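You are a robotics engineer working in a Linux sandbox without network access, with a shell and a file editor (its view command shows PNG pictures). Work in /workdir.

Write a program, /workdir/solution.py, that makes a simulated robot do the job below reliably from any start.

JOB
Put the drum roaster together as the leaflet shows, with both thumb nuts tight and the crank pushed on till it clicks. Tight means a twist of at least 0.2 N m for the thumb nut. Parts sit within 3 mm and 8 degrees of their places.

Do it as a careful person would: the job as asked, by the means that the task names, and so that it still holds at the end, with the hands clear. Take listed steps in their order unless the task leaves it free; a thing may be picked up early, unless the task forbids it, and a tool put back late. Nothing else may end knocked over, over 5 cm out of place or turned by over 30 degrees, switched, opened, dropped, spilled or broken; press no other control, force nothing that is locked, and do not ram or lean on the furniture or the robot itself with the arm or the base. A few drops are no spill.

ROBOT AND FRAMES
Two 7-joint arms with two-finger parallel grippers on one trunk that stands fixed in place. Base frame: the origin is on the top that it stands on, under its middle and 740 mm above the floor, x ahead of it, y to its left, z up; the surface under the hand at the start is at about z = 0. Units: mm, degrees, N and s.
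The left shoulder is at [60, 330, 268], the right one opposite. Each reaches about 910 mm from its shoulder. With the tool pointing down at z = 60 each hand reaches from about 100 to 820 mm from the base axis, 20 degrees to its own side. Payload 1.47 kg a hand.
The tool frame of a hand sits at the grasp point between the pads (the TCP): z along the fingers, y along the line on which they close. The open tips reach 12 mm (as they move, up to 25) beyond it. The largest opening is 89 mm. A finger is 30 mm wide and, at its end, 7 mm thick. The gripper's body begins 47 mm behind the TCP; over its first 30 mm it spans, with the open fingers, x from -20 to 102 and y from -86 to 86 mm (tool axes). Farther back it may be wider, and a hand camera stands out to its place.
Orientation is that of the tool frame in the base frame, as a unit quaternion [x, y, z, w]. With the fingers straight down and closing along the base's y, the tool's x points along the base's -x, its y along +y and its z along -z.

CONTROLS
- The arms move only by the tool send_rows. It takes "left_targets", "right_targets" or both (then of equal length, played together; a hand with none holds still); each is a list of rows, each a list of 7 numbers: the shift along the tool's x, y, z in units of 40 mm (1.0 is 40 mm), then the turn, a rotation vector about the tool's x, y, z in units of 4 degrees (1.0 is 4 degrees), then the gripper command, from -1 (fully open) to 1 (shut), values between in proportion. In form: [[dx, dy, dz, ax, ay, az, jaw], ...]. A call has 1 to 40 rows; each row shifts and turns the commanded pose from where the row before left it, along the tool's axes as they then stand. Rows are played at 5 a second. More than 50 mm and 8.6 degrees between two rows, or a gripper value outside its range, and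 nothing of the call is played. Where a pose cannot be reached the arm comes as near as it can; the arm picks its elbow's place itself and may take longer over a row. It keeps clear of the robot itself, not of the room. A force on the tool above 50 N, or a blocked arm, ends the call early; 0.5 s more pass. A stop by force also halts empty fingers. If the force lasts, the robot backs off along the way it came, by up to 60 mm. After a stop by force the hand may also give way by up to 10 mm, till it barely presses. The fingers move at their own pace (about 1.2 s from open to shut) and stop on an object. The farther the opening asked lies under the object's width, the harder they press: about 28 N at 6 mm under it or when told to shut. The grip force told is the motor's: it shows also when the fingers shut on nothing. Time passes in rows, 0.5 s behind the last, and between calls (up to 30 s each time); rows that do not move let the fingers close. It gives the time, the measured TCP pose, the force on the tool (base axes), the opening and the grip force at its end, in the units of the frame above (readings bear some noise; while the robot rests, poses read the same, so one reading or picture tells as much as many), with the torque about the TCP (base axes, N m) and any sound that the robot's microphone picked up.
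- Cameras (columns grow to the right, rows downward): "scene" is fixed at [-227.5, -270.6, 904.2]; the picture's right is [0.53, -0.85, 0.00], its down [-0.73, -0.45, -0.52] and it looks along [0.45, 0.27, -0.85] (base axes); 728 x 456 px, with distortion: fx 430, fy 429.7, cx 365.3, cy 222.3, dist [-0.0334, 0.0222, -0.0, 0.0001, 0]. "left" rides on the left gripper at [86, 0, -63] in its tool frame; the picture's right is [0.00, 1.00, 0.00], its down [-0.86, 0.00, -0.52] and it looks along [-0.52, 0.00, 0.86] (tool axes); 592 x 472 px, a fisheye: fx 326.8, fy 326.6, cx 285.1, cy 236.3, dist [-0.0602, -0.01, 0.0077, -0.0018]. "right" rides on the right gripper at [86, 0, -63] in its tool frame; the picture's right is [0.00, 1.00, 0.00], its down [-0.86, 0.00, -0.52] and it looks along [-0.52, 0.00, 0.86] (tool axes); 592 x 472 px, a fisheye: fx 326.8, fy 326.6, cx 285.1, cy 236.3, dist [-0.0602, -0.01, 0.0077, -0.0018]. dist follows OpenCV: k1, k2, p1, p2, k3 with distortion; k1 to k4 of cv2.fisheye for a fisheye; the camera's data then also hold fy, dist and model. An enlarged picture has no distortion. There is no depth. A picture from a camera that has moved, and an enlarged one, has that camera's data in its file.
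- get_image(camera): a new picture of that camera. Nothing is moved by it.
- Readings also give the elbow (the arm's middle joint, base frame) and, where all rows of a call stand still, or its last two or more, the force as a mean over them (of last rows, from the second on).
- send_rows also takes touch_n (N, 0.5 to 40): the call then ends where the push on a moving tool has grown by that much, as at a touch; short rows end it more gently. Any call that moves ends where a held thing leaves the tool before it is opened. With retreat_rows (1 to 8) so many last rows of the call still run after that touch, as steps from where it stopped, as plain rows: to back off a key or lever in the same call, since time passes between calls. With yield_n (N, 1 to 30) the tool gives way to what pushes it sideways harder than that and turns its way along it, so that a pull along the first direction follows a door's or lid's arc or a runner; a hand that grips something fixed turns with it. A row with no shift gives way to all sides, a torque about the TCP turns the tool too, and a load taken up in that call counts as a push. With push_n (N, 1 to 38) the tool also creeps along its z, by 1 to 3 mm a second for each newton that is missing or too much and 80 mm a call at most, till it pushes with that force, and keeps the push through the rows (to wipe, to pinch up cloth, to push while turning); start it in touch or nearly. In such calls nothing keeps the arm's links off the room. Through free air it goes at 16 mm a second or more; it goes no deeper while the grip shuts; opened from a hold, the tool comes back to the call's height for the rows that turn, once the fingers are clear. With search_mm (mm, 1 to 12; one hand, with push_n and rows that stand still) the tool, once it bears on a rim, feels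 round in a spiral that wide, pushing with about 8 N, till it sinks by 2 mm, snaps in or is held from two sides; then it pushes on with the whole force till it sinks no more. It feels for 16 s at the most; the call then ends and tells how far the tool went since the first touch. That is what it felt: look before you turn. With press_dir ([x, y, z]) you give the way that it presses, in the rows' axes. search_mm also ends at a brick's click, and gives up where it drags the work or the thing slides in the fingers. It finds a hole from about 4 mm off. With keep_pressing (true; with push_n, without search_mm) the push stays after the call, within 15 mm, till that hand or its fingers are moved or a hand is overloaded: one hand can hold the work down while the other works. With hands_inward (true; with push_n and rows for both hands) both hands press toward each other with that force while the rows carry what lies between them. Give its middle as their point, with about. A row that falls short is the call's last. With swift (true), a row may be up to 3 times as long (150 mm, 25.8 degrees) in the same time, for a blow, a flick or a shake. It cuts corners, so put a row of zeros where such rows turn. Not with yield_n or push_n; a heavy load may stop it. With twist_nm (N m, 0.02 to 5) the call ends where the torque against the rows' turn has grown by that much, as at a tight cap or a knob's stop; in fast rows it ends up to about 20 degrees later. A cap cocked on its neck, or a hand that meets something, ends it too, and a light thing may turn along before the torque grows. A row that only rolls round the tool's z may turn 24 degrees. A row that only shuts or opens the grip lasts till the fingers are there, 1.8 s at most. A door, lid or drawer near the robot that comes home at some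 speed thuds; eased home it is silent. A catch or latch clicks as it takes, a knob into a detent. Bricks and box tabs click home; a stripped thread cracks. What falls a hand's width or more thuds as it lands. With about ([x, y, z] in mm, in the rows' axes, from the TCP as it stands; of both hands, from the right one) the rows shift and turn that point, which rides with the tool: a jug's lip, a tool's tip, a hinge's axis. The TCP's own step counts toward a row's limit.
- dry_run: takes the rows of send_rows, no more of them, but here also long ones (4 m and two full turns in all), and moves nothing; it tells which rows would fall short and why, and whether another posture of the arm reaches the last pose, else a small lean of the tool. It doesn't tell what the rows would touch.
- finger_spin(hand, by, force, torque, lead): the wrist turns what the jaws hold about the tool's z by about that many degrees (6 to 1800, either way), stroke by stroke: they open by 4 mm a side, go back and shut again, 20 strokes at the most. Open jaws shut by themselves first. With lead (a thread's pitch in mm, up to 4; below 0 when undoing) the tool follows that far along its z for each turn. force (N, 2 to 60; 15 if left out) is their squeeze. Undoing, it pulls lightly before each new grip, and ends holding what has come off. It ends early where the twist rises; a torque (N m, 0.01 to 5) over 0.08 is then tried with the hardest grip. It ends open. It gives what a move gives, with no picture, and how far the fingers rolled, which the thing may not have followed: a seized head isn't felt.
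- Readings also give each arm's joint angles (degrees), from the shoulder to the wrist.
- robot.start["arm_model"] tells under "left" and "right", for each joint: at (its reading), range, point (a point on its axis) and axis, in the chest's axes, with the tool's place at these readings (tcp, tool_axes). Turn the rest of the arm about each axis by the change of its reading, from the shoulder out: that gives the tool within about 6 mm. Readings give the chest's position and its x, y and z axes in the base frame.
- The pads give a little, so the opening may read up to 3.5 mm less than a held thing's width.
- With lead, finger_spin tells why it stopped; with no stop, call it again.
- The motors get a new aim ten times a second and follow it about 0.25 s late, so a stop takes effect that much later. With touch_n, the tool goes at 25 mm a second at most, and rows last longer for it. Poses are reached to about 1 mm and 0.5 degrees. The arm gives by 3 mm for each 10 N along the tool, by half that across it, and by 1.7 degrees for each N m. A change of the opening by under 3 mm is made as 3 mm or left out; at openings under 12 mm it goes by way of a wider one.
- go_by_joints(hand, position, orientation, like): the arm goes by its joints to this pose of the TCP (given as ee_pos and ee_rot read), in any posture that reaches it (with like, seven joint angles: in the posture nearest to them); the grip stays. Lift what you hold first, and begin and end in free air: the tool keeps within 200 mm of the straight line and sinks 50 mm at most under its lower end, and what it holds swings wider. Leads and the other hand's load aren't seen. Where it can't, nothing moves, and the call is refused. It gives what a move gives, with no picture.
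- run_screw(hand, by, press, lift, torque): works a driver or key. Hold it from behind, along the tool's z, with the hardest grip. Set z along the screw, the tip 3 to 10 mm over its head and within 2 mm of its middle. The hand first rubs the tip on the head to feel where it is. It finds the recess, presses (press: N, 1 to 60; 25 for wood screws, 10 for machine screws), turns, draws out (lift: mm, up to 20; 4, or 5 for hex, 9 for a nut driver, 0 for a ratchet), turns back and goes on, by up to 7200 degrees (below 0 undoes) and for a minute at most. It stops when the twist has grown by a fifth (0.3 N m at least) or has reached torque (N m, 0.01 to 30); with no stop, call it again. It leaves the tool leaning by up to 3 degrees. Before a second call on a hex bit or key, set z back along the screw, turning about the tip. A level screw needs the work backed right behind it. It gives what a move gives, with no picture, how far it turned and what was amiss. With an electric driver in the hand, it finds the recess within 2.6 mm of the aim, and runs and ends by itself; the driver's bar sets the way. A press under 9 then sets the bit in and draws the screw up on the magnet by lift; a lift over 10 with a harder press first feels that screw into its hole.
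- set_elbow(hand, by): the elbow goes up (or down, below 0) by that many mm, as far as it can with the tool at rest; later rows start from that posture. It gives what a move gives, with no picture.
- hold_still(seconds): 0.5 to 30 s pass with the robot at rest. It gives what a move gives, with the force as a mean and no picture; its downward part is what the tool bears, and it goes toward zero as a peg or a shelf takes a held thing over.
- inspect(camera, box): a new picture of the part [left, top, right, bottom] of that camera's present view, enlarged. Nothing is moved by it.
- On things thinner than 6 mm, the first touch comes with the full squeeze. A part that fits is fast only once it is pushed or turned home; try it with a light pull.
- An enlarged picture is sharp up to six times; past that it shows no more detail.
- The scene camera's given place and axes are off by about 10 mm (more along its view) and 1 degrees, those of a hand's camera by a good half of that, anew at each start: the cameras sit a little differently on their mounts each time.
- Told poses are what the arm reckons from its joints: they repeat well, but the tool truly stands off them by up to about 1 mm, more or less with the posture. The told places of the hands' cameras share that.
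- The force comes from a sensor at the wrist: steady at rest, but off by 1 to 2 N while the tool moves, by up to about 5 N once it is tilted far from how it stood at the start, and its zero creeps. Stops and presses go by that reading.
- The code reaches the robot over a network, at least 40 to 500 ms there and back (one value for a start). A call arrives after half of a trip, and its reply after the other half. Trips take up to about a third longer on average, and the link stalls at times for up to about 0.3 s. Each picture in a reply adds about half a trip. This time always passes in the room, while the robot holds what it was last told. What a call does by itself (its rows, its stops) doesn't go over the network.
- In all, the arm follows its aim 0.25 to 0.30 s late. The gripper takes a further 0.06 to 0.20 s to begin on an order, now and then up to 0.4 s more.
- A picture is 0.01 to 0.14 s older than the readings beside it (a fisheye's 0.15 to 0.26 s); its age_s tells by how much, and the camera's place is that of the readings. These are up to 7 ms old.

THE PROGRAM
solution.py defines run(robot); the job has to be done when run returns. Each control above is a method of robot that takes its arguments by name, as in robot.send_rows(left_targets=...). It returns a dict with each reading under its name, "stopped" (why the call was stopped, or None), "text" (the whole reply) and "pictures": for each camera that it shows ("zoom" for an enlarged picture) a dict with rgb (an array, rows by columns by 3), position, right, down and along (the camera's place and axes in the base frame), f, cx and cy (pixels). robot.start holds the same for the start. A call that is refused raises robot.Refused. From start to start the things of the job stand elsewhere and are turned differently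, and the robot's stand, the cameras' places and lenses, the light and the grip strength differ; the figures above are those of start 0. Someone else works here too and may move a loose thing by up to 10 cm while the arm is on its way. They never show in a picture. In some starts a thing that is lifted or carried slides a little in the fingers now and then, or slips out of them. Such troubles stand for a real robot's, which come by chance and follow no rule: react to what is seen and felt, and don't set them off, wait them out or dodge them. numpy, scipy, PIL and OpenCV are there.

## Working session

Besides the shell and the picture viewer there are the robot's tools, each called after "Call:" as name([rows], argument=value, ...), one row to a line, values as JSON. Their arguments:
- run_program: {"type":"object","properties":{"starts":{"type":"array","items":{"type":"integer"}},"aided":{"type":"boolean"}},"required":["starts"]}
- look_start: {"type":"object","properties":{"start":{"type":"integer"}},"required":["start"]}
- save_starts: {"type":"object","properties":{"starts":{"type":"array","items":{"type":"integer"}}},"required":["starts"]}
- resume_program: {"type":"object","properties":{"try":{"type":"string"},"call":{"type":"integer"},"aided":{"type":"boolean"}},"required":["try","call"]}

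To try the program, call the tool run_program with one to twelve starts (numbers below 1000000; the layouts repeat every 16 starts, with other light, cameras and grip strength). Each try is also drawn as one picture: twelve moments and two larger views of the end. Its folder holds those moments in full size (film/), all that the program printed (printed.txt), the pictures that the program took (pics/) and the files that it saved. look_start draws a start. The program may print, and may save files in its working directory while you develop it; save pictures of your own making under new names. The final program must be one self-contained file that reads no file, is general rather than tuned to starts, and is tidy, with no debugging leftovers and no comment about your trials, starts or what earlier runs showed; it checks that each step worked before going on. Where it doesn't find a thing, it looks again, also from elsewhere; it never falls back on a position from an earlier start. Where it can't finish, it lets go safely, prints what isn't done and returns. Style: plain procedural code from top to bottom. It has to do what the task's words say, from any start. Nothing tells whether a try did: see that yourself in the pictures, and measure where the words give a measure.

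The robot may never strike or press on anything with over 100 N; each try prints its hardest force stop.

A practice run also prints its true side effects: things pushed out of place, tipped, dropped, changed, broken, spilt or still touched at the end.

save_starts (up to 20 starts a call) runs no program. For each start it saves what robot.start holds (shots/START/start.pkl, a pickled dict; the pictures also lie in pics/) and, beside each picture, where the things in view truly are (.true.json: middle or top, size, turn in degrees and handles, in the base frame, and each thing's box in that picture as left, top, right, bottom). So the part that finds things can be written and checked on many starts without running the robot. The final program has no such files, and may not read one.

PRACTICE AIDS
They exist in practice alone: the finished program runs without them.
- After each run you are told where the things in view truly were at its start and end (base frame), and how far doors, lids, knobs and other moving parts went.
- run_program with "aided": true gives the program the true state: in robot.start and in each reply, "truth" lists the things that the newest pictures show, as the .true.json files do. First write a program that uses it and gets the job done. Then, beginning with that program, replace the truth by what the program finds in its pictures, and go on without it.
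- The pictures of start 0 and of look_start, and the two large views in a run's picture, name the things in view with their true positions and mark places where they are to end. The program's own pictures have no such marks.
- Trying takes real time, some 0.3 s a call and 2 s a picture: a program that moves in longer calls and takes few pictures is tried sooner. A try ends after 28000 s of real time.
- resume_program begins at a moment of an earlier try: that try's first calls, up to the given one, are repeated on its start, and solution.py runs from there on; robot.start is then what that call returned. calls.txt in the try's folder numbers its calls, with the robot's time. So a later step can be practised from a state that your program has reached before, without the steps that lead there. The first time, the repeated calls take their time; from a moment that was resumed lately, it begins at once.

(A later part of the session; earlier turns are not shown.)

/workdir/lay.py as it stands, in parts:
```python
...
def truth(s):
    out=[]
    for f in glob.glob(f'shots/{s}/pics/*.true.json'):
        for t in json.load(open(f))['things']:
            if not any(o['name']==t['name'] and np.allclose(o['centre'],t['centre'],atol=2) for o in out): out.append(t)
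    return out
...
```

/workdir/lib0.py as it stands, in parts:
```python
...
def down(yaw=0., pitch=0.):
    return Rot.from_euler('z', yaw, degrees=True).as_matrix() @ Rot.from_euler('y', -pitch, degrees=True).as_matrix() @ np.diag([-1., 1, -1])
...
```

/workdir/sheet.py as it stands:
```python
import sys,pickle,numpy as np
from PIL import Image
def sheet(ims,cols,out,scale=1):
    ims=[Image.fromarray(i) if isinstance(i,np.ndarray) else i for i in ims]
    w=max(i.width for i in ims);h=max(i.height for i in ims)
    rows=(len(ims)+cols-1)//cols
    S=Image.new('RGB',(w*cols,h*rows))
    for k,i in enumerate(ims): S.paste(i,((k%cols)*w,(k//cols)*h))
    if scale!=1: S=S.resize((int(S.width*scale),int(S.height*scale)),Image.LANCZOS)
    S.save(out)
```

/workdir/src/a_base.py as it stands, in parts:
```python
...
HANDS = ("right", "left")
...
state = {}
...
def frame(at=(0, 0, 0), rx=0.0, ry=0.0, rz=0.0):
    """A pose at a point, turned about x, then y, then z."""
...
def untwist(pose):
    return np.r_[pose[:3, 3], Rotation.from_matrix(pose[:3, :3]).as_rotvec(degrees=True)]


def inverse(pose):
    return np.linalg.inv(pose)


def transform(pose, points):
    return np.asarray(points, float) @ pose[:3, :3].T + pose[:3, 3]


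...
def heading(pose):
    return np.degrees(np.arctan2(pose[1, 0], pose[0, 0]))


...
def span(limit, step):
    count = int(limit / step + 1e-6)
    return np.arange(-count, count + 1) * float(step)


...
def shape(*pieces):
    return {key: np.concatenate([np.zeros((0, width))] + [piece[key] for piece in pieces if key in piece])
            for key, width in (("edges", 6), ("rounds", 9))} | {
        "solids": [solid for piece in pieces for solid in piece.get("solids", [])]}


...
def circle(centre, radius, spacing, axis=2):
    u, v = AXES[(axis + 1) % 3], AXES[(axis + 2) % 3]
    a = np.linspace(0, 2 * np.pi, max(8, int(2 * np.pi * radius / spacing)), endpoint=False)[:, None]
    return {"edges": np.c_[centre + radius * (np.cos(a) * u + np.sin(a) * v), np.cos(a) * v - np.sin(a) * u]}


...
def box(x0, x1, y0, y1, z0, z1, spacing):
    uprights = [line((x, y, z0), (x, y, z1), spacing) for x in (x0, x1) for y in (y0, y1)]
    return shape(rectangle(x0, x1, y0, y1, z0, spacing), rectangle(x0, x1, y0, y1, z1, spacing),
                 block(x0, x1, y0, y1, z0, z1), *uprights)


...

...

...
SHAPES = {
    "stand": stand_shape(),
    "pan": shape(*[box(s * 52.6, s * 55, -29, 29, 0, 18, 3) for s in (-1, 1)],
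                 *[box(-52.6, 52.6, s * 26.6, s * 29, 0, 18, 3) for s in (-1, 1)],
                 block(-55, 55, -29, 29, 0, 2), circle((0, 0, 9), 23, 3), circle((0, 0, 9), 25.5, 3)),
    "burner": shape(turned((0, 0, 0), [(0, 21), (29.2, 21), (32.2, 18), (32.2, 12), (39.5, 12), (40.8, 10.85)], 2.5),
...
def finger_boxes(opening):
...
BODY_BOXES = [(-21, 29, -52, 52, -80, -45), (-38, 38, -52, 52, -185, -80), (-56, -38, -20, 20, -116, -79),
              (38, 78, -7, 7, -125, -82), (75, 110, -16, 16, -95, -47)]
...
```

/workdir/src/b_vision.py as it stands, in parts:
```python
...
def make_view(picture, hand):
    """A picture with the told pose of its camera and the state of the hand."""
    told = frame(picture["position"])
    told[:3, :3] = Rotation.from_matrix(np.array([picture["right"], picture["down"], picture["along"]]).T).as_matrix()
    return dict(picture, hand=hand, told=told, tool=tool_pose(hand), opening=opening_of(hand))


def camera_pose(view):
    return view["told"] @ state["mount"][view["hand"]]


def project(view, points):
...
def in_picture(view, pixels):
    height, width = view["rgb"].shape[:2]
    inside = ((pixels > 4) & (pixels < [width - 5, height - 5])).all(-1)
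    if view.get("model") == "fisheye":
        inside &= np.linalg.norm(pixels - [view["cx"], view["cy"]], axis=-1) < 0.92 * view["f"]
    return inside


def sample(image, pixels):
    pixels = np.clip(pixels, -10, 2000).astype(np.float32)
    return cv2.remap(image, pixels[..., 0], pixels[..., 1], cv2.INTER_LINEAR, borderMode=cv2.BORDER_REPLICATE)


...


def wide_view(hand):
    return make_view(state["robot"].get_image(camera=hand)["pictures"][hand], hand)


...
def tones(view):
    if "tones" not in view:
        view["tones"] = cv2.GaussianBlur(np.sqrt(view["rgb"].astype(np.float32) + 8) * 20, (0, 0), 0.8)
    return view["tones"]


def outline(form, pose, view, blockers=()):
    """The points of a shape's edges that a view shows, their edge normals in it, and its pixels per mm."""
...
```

View /workdir/v/a.png

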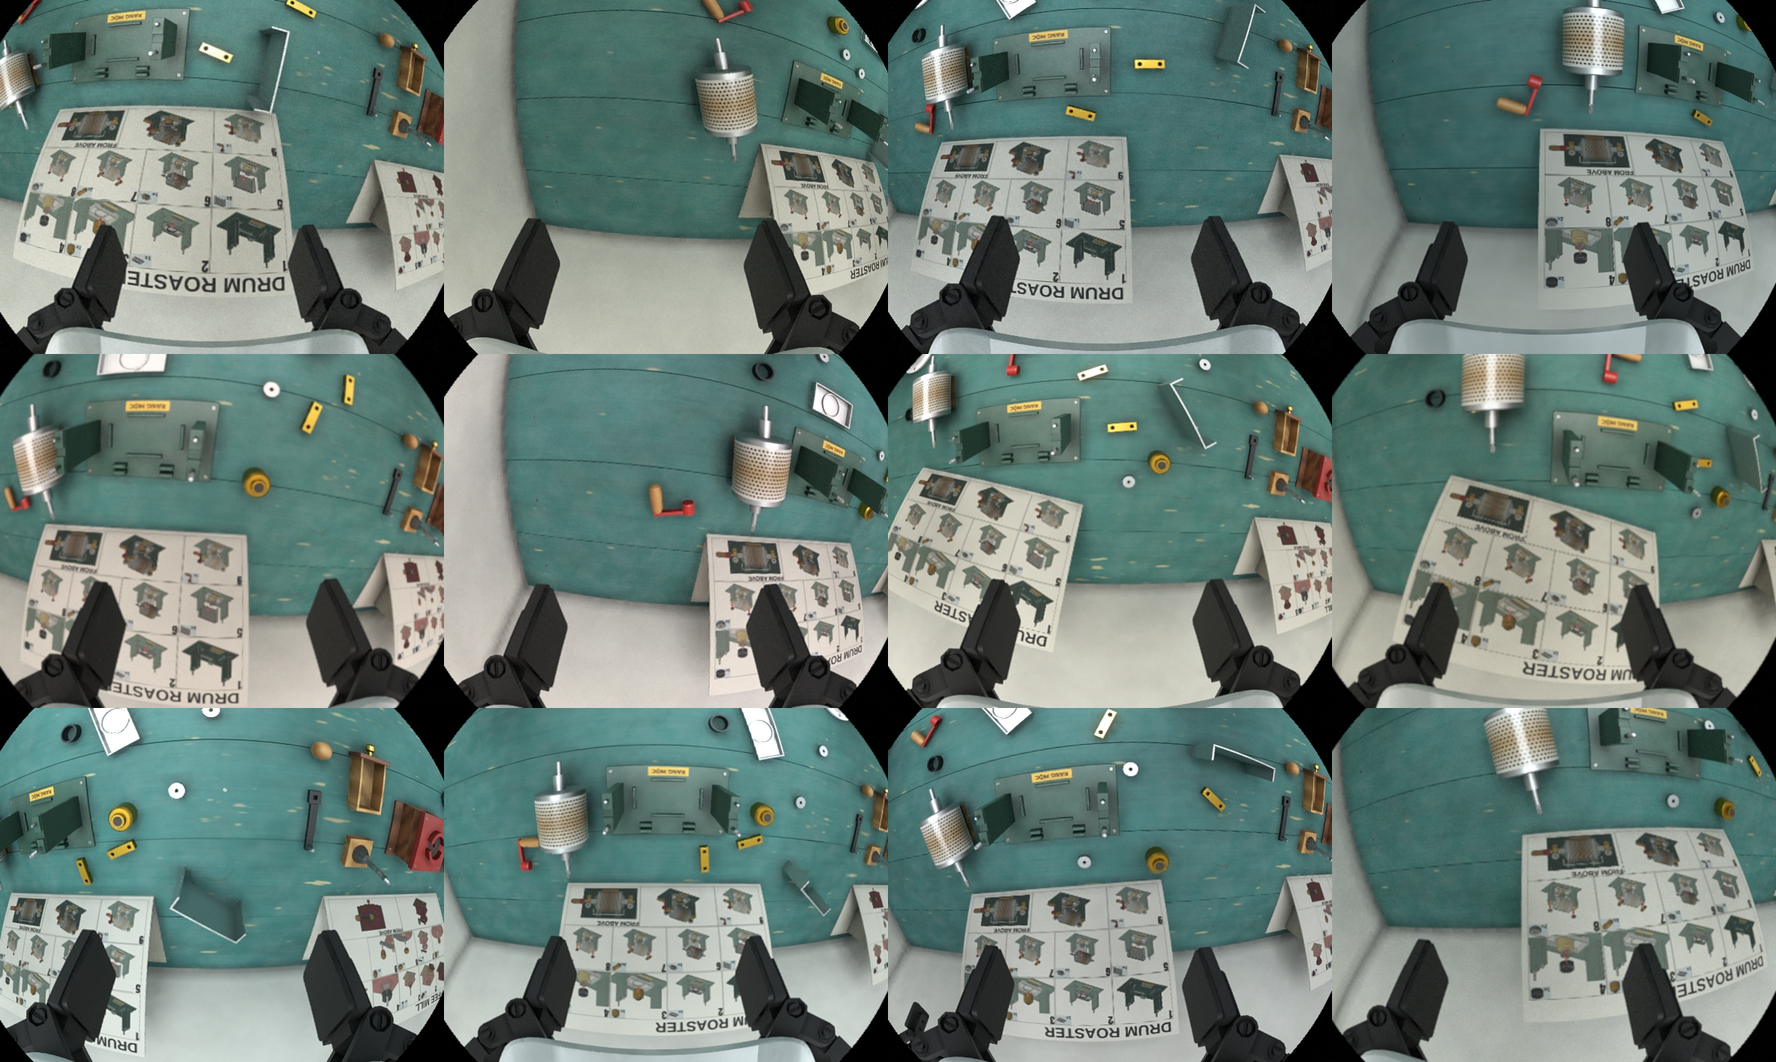

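```bash
cd /workdir; cat > src/c_detect.py <<'E'
# ---------------------------------------------------------------- finding things on the bench
# Pictures are projected onto level planes. A thing's top face shows true to shape on the plane at its
# own height, where a template of its edges and of its contrast with the bench's colour picks it out.

BENCH = (-80, 720, -760, 640)
TEMPLATES = {  # level, edge levels, turns to try, filled rectangles or a filled ring
    "stand": (PLATE, (2, 10), span(30, 3) - 90, [(-35, 35, -56, -40)]),
    "leaflet": (0, (0, 0), span(35, 1) - 90, [(-210, 210, 0, 16)]),
    "pan": (18, (17, 19), np.arange(0, 180, 4), [(-55, 55, -29, 29)]),
    "burner": (30, (28, 33), [0], (0, 21)),
    "ring": (18, (17, 19), [0], (14, 17)),
    "screen": (95, (94, 96), np.arange(0, 360, 3), [(-62, 62, 10, 13), (-62, -59, -13, 13), (59, 62, -13, 13)]),
    "drum": (DRUM_REST, (0, 0), np.arange(0, 180, 5), [(-48, 48, -45, 45), (-76, 76, -11, 11), (-100, 100, -5, 5)]),
    "cap": (14, (13, 15), np.arange(0, 180, 7.5), [(-8, 8, -27, 27)]),
    "nut": (14, (13, 15), [0], (3, 12.3)),
    "crank": (11, (0, 0), np.arange(0, 360, 6), [(0, 21, -11, 11), (1, 7, 0, 61), (7, 58, 44, 64)]),
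}


def bare_bench(view):
    """Per pixel, how far its colour is that of the bare bench (0 to 1)."""
    if "bare" not in view:
        rgb = cv2.GaussianBlur(view["rgb"].astype(np.float32), (0, 0), 0.6) + 8
        warmth, lit = np.log(rgb[..., 0] / rgb[..., 1]), rgb[..., 1] > 35
        bench = np.median(warmth[lit & (warmth < np.percentile(warmth[lit], 8) + 0.12)])
        view["bare"] = np.clip((0.34 - warmth + bench) / 0.2, 0, 1).astype(np.float32)
    return view["bare"]


def level_grid(area, level, cell):
    xs, ys = np.meshgrid(np.arange(area[0], area[1], cell), np.arange(area[2], area[3], cell), indexing="ij")
    return np.stack([xs, ys, np.full(xs.shape, level)], -1).astype(np.float32)


def top_view(views, area, level):
    """Edge directions (as doubled angles) and coverage by things on a level plane, in cells of 2 mm."""
    grid = level_grid(area, level, 2)
    edges, weights, cover = np.zeros((*grid.shape[:2], 2)), np.full(grid.shape[:2], 1e-9), np.ones(grid.shape[:2])
    for view in views:
        pixels = project(view, grid).astype(np.float32)
        eye = camera_pose(view)[:3, 3]
        rays = np.linalg.norm(grid - eye, axis=2)
        seen = in_picture(view, pixels) & (sample(unobstructed(view), pixels) > 0.5) & (rays < 2.2 * (eye[2] - level))
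        fine = sample(tones(view), cv2.resize(pixels, None, fx=2, fy=2))
        gx, gy = (cv2.Sobel(fine, cv2.CV_32F, 1 - d, d) / 8 for d in (1, 0))
        xx, yy, xy = (gx * gx).sum(2), (gy * gy).sum(2), (gx * gy).sum(2)
        field = cv2.resize(np.dstack([xx - yy, 2 * xy]) / (xx + yy + 40)[..., None], grid.shape[1::-1],
                           interpolation=cv2.INTER_AREA)
        weight = seen * (eye[2] - level) ** 2 / rays ** 4 * 1e5
        edges, weights = edges + field * weight[..., None], weights + weight
        cover = np.minimum(cover, 1 - seen * sample(bare_bench(view), pixels))
    known = weights > 1e-6
    return np.dstack([edges / weights[..., None], np.where(known, cover, 0.5)]).astype(np.float32), known


def template(kind, turn):
    _, (low, high), _, filled = TEMPLATES[kind]
    spin = frame(rz=turn)
    edges = SHAPES[kind]["edges"]
    edges = edges[(edges[:, 2] > low) & (edges[:, 2] < high) & (abs(edges[:, 5]) < 0.1)]
    half = int(max(np.abs(filled).max() * 1.2, np.abs(edges[:, :2]).max(initial=0) * 1.2) / 2) + 7
    local = transform(inverse(spin), level_grid((-2 * half, 2 * half + 1) * 2, 0, 2))
    if isinstance(filled, tuple):
        radius = np.linalg.norm(local, axis=2)
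        inside = np.minimum(radius - filled[0], filled[1] - radius) if filled[0] else filled[1] - radius
    else:
        x, y = local[..., 0], local[..., 1]
        inside = np.max([np.min([x - x0, x1 - x, y - y0, y1 - y], 0) for x0, x1, y0, y1 in filled], 0)
    core, halo = np.clip(inside + 0.5, 0, 1), (inside < -2) & (inside > -10)
    if kind == "leaflet":
        halo &= local[..., 1] < 12
    pattern = np.zeros((*inside.shape, 3), np.float32)
    pattern[..., 2] = core / core.sum() - halo / halo.sum()
    cells = np.rint(transform(spin, edges[:, :3])[:, :2] / 2).astype(int) + half
    tx, ty = transform(spin, edges[:, 3:])[:, :2].T
    np.add.at(pattern, (cells[:, 0], cells[:, 1]), np.c_[ty * ty - tx * tx, -2 * tx * ty, 0 * tx] / max(len(edges), 1))
    return pattern


def candidates(kind, views, area, count):
    """The poses in an area where a kind of thing may stand, best first, with their scores."""
    level, _, turns, _ = TEMPLATES[kind]
    half = len(template(kind, 0)) // 2
    field, known = top_view(views, np.add(area, np.array([-2, 2, -2, 2]) * half), level)
    best, best_turn = -1.0, 0.0
    for turn in turns:
        score = cv2.matchTemplate(field, template(kind, turn), cv2.TM_CCORR)
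        best, best_turn = np.maximum(best, score), np.where(score > best, turn, best_turn)
    best[~known[half:-half, half:-half]] = -1
    found = []
    for _ in range(count):
        i, j = np.unravel_index(best.argmax(), best.shape)
        height = level if kind in ("drum", "crank") else 0
        found.append((frame((area[0] + 2 * i, area[2] + 2 * j, height), rz=best_turn[i, j]), float(best[i, j])))
        cv2.circle(best, (int(j), int(i)), max(10, half // 2), -1, -1)
    return found
E
python - <<'E'
import re
p='/workdir/src/a_base.py'; s=open(p).read()
s=s.replace("PLATE, POST_TOP, STUD_TOP, POST_X, PIN_Y = 3.0, 121.5, 149.6, 85.0, 18.0","PLATE, POST_TOP, STUD_TOP, POST_X, PIN_Y, DRUM_REST = 3.0, 121.5, 149.6, 85.0, 18.0, 52.0")
open(p,'w').write(s)
p='/workdir/src/b_vision.py'; s=open(p).read()
s=s.replace('''def wide_view(hand):''','''def unobstructed(view):
    """Per pixel, whether the camera sees past its own hand."""
    if "free" not in view:
        view["free"] = np.ones(view["rgb"].shape[:2], np.float32)
        for limits in finger_boxes(view["opening"]) + BODY_BOXES[:1]:
            points = transform(view["tool"], box(*limits, 8)["edges"][:, :3])
            cv2.fillConvexPoly(view["free"], cv2.convexHull(project(view, points).astype(np.int32)), 0)
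        view["free"] = cv2.erode(view["free"], np.ones((21, 21)))
    return view["free"]


def wide_view(hand):''')
open(p,'w').write(s)
E
cat > h.py <<'E'
import pickle,sys,time,glob
for f in sorted(glob.glob('/workdir/src/[a-y]_*.py')): exec(compile(open(f).read(),f,'exec'))
from sheet import sheet
from lay import truth
np.set_printoptions(precision=2,suppress=True,linewidth=200)
state['mount']={h:np.eye(4) for h in HANDS}
if 'tool_pose' not in globals():
    def tool_pose(h):
        r=state['reading']; T=frame(r[h+'_ee_pos']); T[:3,:3]=Rotation.from_quat(r[h+'_ee_rot']).as_matrix(); return T
    def opening_of(h): return state['reading'][h+'_grip_width']
def draw(view,kind,pose,im=None,col=(255,0,0),blockers=()):
    im=view['rgb'].copy() if im is None else im
    pts,n,sc=outline(SHAPES[kind],pose,view,blockers)
    for u in project(view,transform(pose,pts)): cv2.circle(im,(int(u[0]*16),int(u[1]*16)),10,col,-1,cv2.LINE_AA,4)
    return im
def start_views(s):
    state['reading']=pickle.load(open(f'/workdir/shots/{s}/start.pkl','rb'))
    return [make_view(state['reading']['pictures'][h],h) for h in HANDS]
E
cat > t3.py <<'E'
exec(open('h.py').read())
ims=[]
for s in range(16):
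    t0=time.time()
    V=start_views(s); out=[]
    for v in V:
        c=candidates('stand',[v],(150,600,-400,400),2)
        l=candidates('leaflet',[v],(300,750,-500,400),2)
        print(s,v['hand'],'stand',[(p[:2,3],heading(p).round(),round(sc,2)) for p,sc in c],'leaf',[(p[:2,3],heading(p).round(),round(sc,2)) for p,sc in l])
    t=[t for t in truth(s) if t['name']=='leaflet'][0]; print('   true leaflet',transform(frame(t['centre'],rz=t['yaw']),[0,-96.5,0]),t['yaw'],time.time()-t0)
E
python t3.py
```

```text
0 right stand [(array([356.,  -2.]), np.float64(-96.0), 1.1), (array([ 576., -124.]), np.float64(-96.0), 0.72)] leaf [(array([534., -12.]), np.float64(-96.0), 0.93), (array([548., 120.]), np.float64(-96.0), 0.64)]
0 left stand [(array([346.,  -4.]), np.float64(-96.0), 1.24), (array([ 428., -144.]), np.float64(-78.0), 0.81)] leaf [(array([526., -14.]), np.float64(-97.0), 0.92), (array([ 512., -146.]), np.float64(-96.0), 0.63)]
   true leaflet [524.03 -11.91 133.  ] -96.0 6.965969085693359
1 right stand [(array([ 340., -166.]), np.float64(-96.0), 1.08), (array([ 242., -376.]), np.float64(-60.0), 0.69)] leaf [(array([ 466., -116.]), np.float64(-94.0), 0.93), (array([ 704., -500.]), np.float64(-95.0), 0.86)]
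1 left stand [(array([ 352., -176.]), np.float64(-96.0), 1.19), (array([430., -38.]), np.float64(-114.0), 0.88)] leaf [(array([ 474., -126.]), np.float64(-94.0), 0.88), (array([ 466., -258.]), np.float64(-94.0), 0.6)]
   true leaflet [ 474.74 -114.27  133.  ] -94.0 7.869523048400879
2 right stand [(array([356., -94.]), np.float64(-87.0), 1.12), (array([470., 110.]), np.float64(-60.0), 0.85)] leaf [(array([486.,  -4.]), np.float64(-86.0), 0.9), (array([ 496., -136.]), np.float64(-86.0), 0.63)]
2 left stand [(array([ 360., -108.]), np.float64(-87.0), 1.11), (array([472.,  86.]), np.float64(-60.0), 0.88)] leaf [(array([490., -24.]), np.float64(-86.0), 0.93), (array([480., 108.]), np.float64(-86.0), 0.66)]
   true leaflet [484.74  -8.73 133.  ] -86.0 8.27424693107605
3 right stand [(array([322., -64.]), np.float64(-93.0), 1.11), (array([492., -34.]), np.float64(-114.0), 0.99)] leaf [(array([494., -74.]), np.float64(-96.0), 0.93), (array([ 482., -206.]), np.float64(-95.0), 0.66)]
3 left stand [(array([324., -72.]), np.float64(-96.0), 1.08), (array([498., -44.]), np.float64(-117.0), 0.94)] leaf [(array([500., -82.]), np.float64(-96.0), 0.92), (array([ 486., -214.]), np.float64(-96.0), 0.68)]
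   true leaflet [495.03 -76.91 133.  ] -96.0 8.195472717285156
4 right stand [(array([ 316., -128.]), np.float64(-96.0), 1.09), (array([182., -56.]), np.float64(-120.0), 0.71)] leaf [(array([ 480., -120.]), np.float64(-100.0), 0.94), (array([ 456., -250.]), np.float64(-100.0), 0.64)]
4 left stand [(array([ 314., -118.]), np.float64(-96.0), 1.09), (array([370.,  26.]), np.float64(-105.0), 0.91)] leaf [(array([ 476., -116.]), np.float64(-100.0), 0.97), (array([500.,  18.]), np.float64(-100.0), 0.62)]
   true leaflet [ 477.97 -117.24  133.  ] -100.0 8.197211503982544
5 right stand [(array([334., -20.]), np.float64(-90.0), 1.19), (array([476.,  12.]), np.float64(-111.0), 0.92)] leaf [(array([478., -82.]), np.float64(-91.0), 0.94), (array([480.,  50.]), np.float64(-91.0), 0.63)]
5 left stand [(array([316., -10.]), np.float64(-90.0), 1.24), (array([372., 162.]), np.float64(-90.0), 0.92)] leaf [(array([466., -80.]), np.float64(-91.0), 0.95), (array([ 464., -212.]), np.float64(-91.0), 0.64)]
   true leaflet [474.5 -81.  133. ] -90.0 8.211694717407227
6 right stand [(array([364., -76.]), np.float64(-87.0), 1.2), (array([ 598., -140.]), np.float64(-87.0), 0.68)] leaf [(array([540., -52.]), np.float64(-87.0), 0.93), (array([534.,  80.]), np.float64(-88.0), 0.65)]
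6 left stand [(array([366., -70.]), np.float64(-87.0), 1.19), (array([ 260., -268.]), np.float64(-75.0), 0.85)] leaf [(array([546., -58.]), np.float64(-87.0), 0.92), (array([540.,  74.]), np.float64(-88.0), 0.65)]
   true leaflet [545.56 -47.37 133.  ] -88.0 8.652912378311157
7 right stand [(array([ 350., -174.]), np.float64(-96.0), 1.09), (array([ 568., -316.]), np.float64(-93.0), 0.65)] leaf [(array([ 522., -222.]), np.float64(-94.0), 0.94), (array([532., -90.]), np.float64(-95.0), 0.67)]
7 left stand [(array([ 348., -180.]), np.float64(-96.0), 1.08), (array([ 570., -368.]), np.float64(-93.0), 0.66)] leaf [(array([ 524., -220.]), np.float64(-94.0), 0.93), (array([ 516., -352.]), np.float64(-93.0), 0.69)]
   true leaflet [ 519.74 -221.27  133.  ] -94.0 8.413045883178711
8 right stand [(array([330.,   2.]), np.float64(-93.0), 1.07), (array([184.,  86.]), np.float64(-90.0), 0.74)] leaf [(array([506., -40.]), np.float64(-95.0), 0.91), (array([ 496., -172.]), np.float64(-94.0), 0.64)]
8 left stand [(array([328.,  10.]), np.float64(-93.0), 1.12), (array([574., 140.]), np.float64(-93.0), 0.68)] leaf [(array([506., -54.]), np.float64(-94.0), 0.92), (array([514.,  78.]), np.float64(-94.0), 0.67)]
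   true leaflet [503.87 -34.59 133.  ] -95.0 8.38594102859497
9 right stand [(array([318., -80.]), np.float64(-96.0), 1.06), (array([310., 148.]), np.float64(-60.0), 0.99)] leaf [(array([ 500., -104.]), np.float64(-96.0), 0.91), (array([514.,  28.]), np.float64(-96.0), 0.64)]
9 left stand [(array([336., -78.]), np.float64(-96.0), 1.23), (array([322., 144.]), np.float64(-60.0), 0.89)] leaf [(array([516., -92.]), np.float64(-96.0), 0.92), (array([ 504., -224.]), np.float64(-95.0), 0.64)]
   true leaflet [506.03 -98.91 133.  ] -96.0 8.418115377426147
10 right stand [(array([354., -42.]), np.float64(-90.0), 1.08), (array([294., 106.]), np.float64(-72.0), 0.95)] leaf [(array([ 458., -134.]), np.float64(-107.0), 0.95), (array([498.,  -6.]), np.float64(-107.0), 0.65)]
10 left stand [(array([336., -32.]), np.float64(-90.0), 1.14), (array([386., 152.]), np.float64(-87.0), 0.91)] leaf [(array([ 444., -122.]), np.float64(-107.0), 0.93), (array([732., 152.]), np.float64(-91.0), 0.68)]
   true leaflet [ 445.24 -125.4   133.  ] -106.0 8.318406105041504
11 right stand [(array([374., -90.]), np.float64(-84.0), 1.19), (array([590.,  22.]), np.float64(-87.0), 0.62)] leaf [(array([540., -34.]), np.float64(-85.0), 0.95), (array([528.,  98.]), np.float64(-85.0), 0.64)]
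11 left stand [(array([372., -90.]), np.float64(-84.0), 1.22), (array([438., 282.]), np.float64(-108.0), 0.95)] leaf [(array([540., -34.]), np.float64(-85.0), 0.94), (array([ 552., -166.]), np.float64(-85.0), 0.65)]
   true leaflet [540.87 -30.41 133.  ] -85.0 8.308186054229736
12 right stand [(array([378., -56.]), np.float64(-90.0), 1.17), (array([504., 126.]), np.float64(-75.0), 0.88)] leaf [(array([554., -60.]), np.float64(-90.0), 0.94), (array([556.,  72.]), np.float64(-91.0), 0.63)]
12 left stand [(array([360., -56.]), np.float64(-90.0), 1.21), (array([488., 124.]), np.float64(-69.0), 0.95)] leaf [(array([540., -56.]), np.float64(-90.0), 0.91), (array([542.,  76.]), np.float64(-91.0), 0.64)]
   true leaflet [546.5 -51.  133. ] -90.0 8.239109992980957
13 right stand [(array([344.,  24.]), np.float64(-96.0), 1.11), (array([368., 248.]), np.float64(-96.0), 1.03)] leaf [(array([512.,  24.]), np.float64(-91.0), 0.93), (array([ 510., -108.]), np.float64(-91.0), 0.7)]
13 left stand [(array([358.,  26.]), np.float64(-93.0), 1.24), (array([380., 240.]), np.float64(-99.0), 0.91)] leaf [(array([516.,  10.]), np.float64(-91.0), 0.93), (array([ 514., -122.]), np.float64(-90.0), 0.63)]
   true leaflet [505.51   5.68 133.  ] -91.0 8.32061505317688
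14 right stand [(array([322., 132.]), np.float64(-87.0), 0.74), (array([564.,  20.]), np.float64(-84.0), 0.61)] leaf [(array([498., 136.]), np.float64(-85.0), 0.92), (array([510.,   4.]), np.float64(-84.0), 0.66)]
14 left stand [(array([322., 132.]), np.float64(-87.0), 1.24), (array([346., 396.]), np.float64(-120.0), 0.91)] leaf [(array([500., 120.]), np.float64(-85.0), 0.94), (array([488., 252.]), np.float64(-85.0), 0.67)]
   true leaflet [494.03 124.91 133.  ] -84.0 8.284505128860474
15 right stand [(array([332.,  32.]), np.float64(-87.0), 1.11), (array([486., 348.]), np.float64(-90.0), 1.02)] leaf [(array([512.,  44.]), np.float64(-86.0), 0.92), (array([502., 176.]), np.float64(-86.0), 0.64)]
15 left stand [(array([318.,  40.]), np.float64(-84.0), 1.1), (array([468., 348.]), np.float64(-90.0), 0.92)] leaf [(array([496.,  58.]), np.float64(-85.0), 0.92), (array([510., -74.]), np.float64(-84.0), 0.65)]
   true leaflet [501.87  58.59 133.  ] -85.0 8.386896848678589
```

```bash
cd /workdir; cat > src/d_arms.py <<'E'
# ---------------------------------------------------------------- the arms

def note(reply):
    state["reading"] = reply
    return reply


def reading(hand, name):
    return np.array(state["reading"][f"{hand}_{name}"], float)


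def tool_pose(hand):
    pose = frame(reading(hand, "ee_pos"))
    pose[:3, :3] = Rotation.from_quat(reading(hand, "ee_rot")).as_matrix()
    return pose


def opening_of(hand):
    return float(reading(hand, "grip_width"))


def joints_of(hand):
    return reading(hand, "joint angles")


def other(hand):
    return HANDS[hand == HANDS[0]]


def side_of(hand):
    return 1 if hand == "left" else -1


def downward(at=(0, 0, 0), yaw=0.0, lean=0.0):
    """A tool pose with the fingers down. Its camera is toward the robot at yaw 0, and a lean raises it."""
    return frame(at, ry=180 + lean, rz=yaw)


def arm_model(start, hand):
    model = {key: np.array(value, float) for key, value in start["arm_model"][hand].items()}
    model["tool"] = frame(model["tcp"])
    model["tool"][:3, :3] = Rotation.from_matrix(model["tool_axes"].T).as_matrix()
    model["chest"] = frame(start["chest position"])
    model["shoulder"] = transform(model["chest"], model["point"][1])
    return model


def arm_frames(hand, joints):
    """The tool pose, a point on each joint's axis, and the axes, at the given joint angles."""
    model = state["arms"][hand]
    turn, shift, points, axes = AXES, model["chest"][:3, 3], [], []
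    for point, axis, angle in zip(model["point"], model["axis"], np.radians(joints - model["at"])):
        points.append(turn @ point + shift)
        axes.append(turn @ axis)
        turn = turn @ cv2.Rodrigues(axis * angle)[0]
        shift = points[-1] - turn @ point
    pose = frame(shift)
    pose[:3, :3] = turn
    return pose @ model["tool"], np.array(points), np.array(axes)


def solve(hand, pose, joints, movable=(1, 1, 1, 1, 1, 1, 1)):
    """Joint angles near the given ones that put the tool at a pose; None if there are none within range."""
    for _ in range(30):
        tool, points, axes = arm_frames(hand, joints)
        error = np.r_[pose[:3, 3] - tool[:3, 3], 200 * cv2.Rodrigues(pose[:3, :3] @ tool[:3, :3].T)[0].ravel()]
        if np.linalg.norm(error) < 0.3:
            joints = np.r_[joints[:6], (joints[6] + 180) % 360 - 180]
            low, high = state["arms"][hand]["range"].T
            margin = np.array([8, 5, 8, 4, 8, 5, 12])
            return joints if (joints > low + margin).all() and (joints < high - margin).all() and joints[3] > 35 else None
        jacobian = np.c_[np.cross(axes, tool[:3, 3] - points), 200 * axes].T * movable
        step = np.degrees(jacobian.T @ np.linalg.solve(jacobian @ jacobian.T + 100 * np.eye(6), error))
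        joints = joints + step * min(1, 25 / max(abs(step).max(), 1e-9))
    return None


def posture(hand, pose):
    """The elbow-up joint angles for a tool pose."""
    wrist = transform(pose, (0, 0, -200)) - state["arms"][hand]["shoulder"]
    bearing, yaw = np.degrees(np.arctan2([wrist[1], -pose[0, 1]], [wrist[0], pose[1, 1]]))
    sign = -side_of(hand)
    seed = np.array([sign * bearing, -10, 0, 120, 0, 60, (sign * (bearing - yaw)) % 360 - 180])
    return solve(hand, pose, seed, (1, 1, 0, 1, 1, 1, 1))


def arm_balls(hand, joints):
    """Balls (x, y, z, radius) that cover the base with the upper arm, the forearm, and the wrist."""
    tool, points, axes = arm_frames(hand, joints)
    shoulder, elbow, wrist = points[1], points[3], points[5]
    forearm = wrist + axes[4] * ((elbow - wrist) @ axes[4])

    def chain(a, b, radius):
        count = 2 + int(np.linalg.norm(b - a) / 35)
        return np.c_[np.linspace(a, b, count), np.full(count, radius)]

    return (np.r_[chain(shoulder * (1, 1, 0), shoulder, 66), chain(shoulder - 45 * axes[1], shoulder + 45 * axes[1], 60),
                  chain(shoulder, points[2], 58)],
            np.r_[chain(elbow - 40 * axes[3], elbow + 40 * axes[3], 58), chain(forearm, wrist, 55)],
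            np.r_[chain(wrist - 40 * axes[5], wrist + 40 * axes[5], 50),
                  chain(transform(tool, (0, 0, -170)), transform(tool, (0, 0, -280)), 46)])
E
cat > t4.py <<'E'
exec(open('h.py').read())
ims=[]
for s in (0,7):
    st=pickle.load(open(f'shots/{s}/start.pkl','rb')); note(st)
    state['arms']={h:arm_model(st,h) for h in HANDS}
    p=st['pictures']['scene']; im=cv2.resize(p['rgb'],None,fx=2,fy=2,interpolation=cv2.INTER_CUBIC)
    R=np.array([p['right'],p['down'],p['along']])
    for h in HANDS:
        print(gap(arm_frames(h,joints_of(h))[0],tool_pose(h)),posture(h,tool_pose(h)),joints_of(h))
        for b in np.concatenate(arm_balls(h,joints_of(h))):
            c=R@(b[:3]-p['position']); u=c[:2]/c[2]; r2=u@u; u=u*(1+p['dist'][0]*r2+p['dist'][1]*r2*r2)*p['f']+[p['cx'],p['cy']]
            cv2.circle(im,(int(u[0]*2),int(u[1]*2)),int(2*b[3]*p['f']/c[2]),(255,0,0),1)
    ims.append(im)
sheet(ims,1,'v/a.png')
P=pickle.load(open('runs/004_start12/pics.pkl','rb'))
for p in P[::4]:
    T=frame(p['p']);T[:3,:3]=p['R']; C=frame(p['position']); C[:3,:3]=np.array([p['right'],p['down'],p['along']]).T
    print(p['hand'],untwist(inverse(T)@C),p.get('model'))
E
python t4.py; head -30 runs/004_start12/calls.txt
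```

```text
(np.float64(0.24240325005880364), np.float64(0.04076411470293064)) [  31.83  -21.49    0.    111.81    0.     89.68 -147.94] [  58.3  -23.3  -20.   111.7   -7.8   90.3 -140. ]
(np.float64(0.22389971702319653), np.float64(0.0774391267468303)) None [  46.   -27.   -23.8  125.9  -10.7   79.3 -153.5]
(np.float64(0.6057103742946808), np.float64(0.05326321309202686)) [-34.54 -25.91   0.   123.7   -0.    82.21 145.45] [-54.3 -27.   15.2 123.6   6.9  82.7 138.4]
(np.float64(0.4420942287546294), np.float64(0.04698561308697655)) [  50.96    7.26    0.     93.17   -0.     79.54 -128.92] [  41.5    7.5   10.3   93.    -1.4   79.6 -127.9]
right [ 85.24  -1.16 -62.06 -24.42 -24.52  87.65] fisheye
right [ 85.05  -1.29 -61.95 -24.45 -24.49  87.65] fisheye
right [ 84.95  -1.37 -62.23 -24.35 -24.33  87.61] fisheye
right [ 84.87  -1.3  -61.85 -24.47 -24.45  87.69] fisheye
right [ 84.93  -1.79 -62.01 -24.42 -24.33  87.54] fisheye
right [ 85.13  -1.56 -62.02 -24.32 -24.54  87.59] fisheye
right [ 84.98  -1.63 -62.1  -24.37 -24.39  87.61] fisheye
left [ 87.16   0.24 -62.9  -24.36 -24.34  87.59] fisheye
left [ 86.93   0.58 -62.63 -24.43 -24.44  87.64] fisheye
left [ 87.06   0.13 -62.62 -24.4  -24.42  87.59] fisheye
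left [ 87.23   0.12 -62.51 -24.42 -24.38  87.6 ] fisheye
left [ 86.95   0.68 -62.58 -24.37 -24.47  87.65] fisheye
left [ 86.73   0.15 -62.73 -24.31 -24.42  87.64] fisheye
left [ 87.     0.26 -62.42 -24.39 -24.35  87.58] fisheye
left [ 87.09   0.29 -62.78 -24.31 -24.36  87.7 ] fisheye
left [ 87.1    0.22 -62.7  -24.39 -24.36  87.64] fisheye
1 1.9 s go_by_joints
2 4.4 s go_by_joints
3 6.2 s send_rows
4 6.3 s get_image
5 6.5 s inspect
6 8.9 s go_by_joints
7 9.9 s send_rows
8 10.0 s get_image
9 10.1 s inspect
10 12.2 s go_by_joints
11 13.3 s send_rows
12 13.4 s get_image
13 13.5 s inspect
14 16.7 s go_by_joints
15 17.7 s send_rows
16 17.8 s get_image
17 18.0 s inspect
18 20.0 s go_by_joints
19 21.0 s send_rows
20 21.1 s get_image
21 21.3 s inspect
22 25.8 s go_by_joints
23 26.8 s send_rows
24 26.9 s get_image
25 27.1 s inspect
26 28.9 s go_by_joints
27 29.9 s send_rows
28 30.0 s get_image
29 30.2 s inspect
30 32.0 s go_by_joints
```

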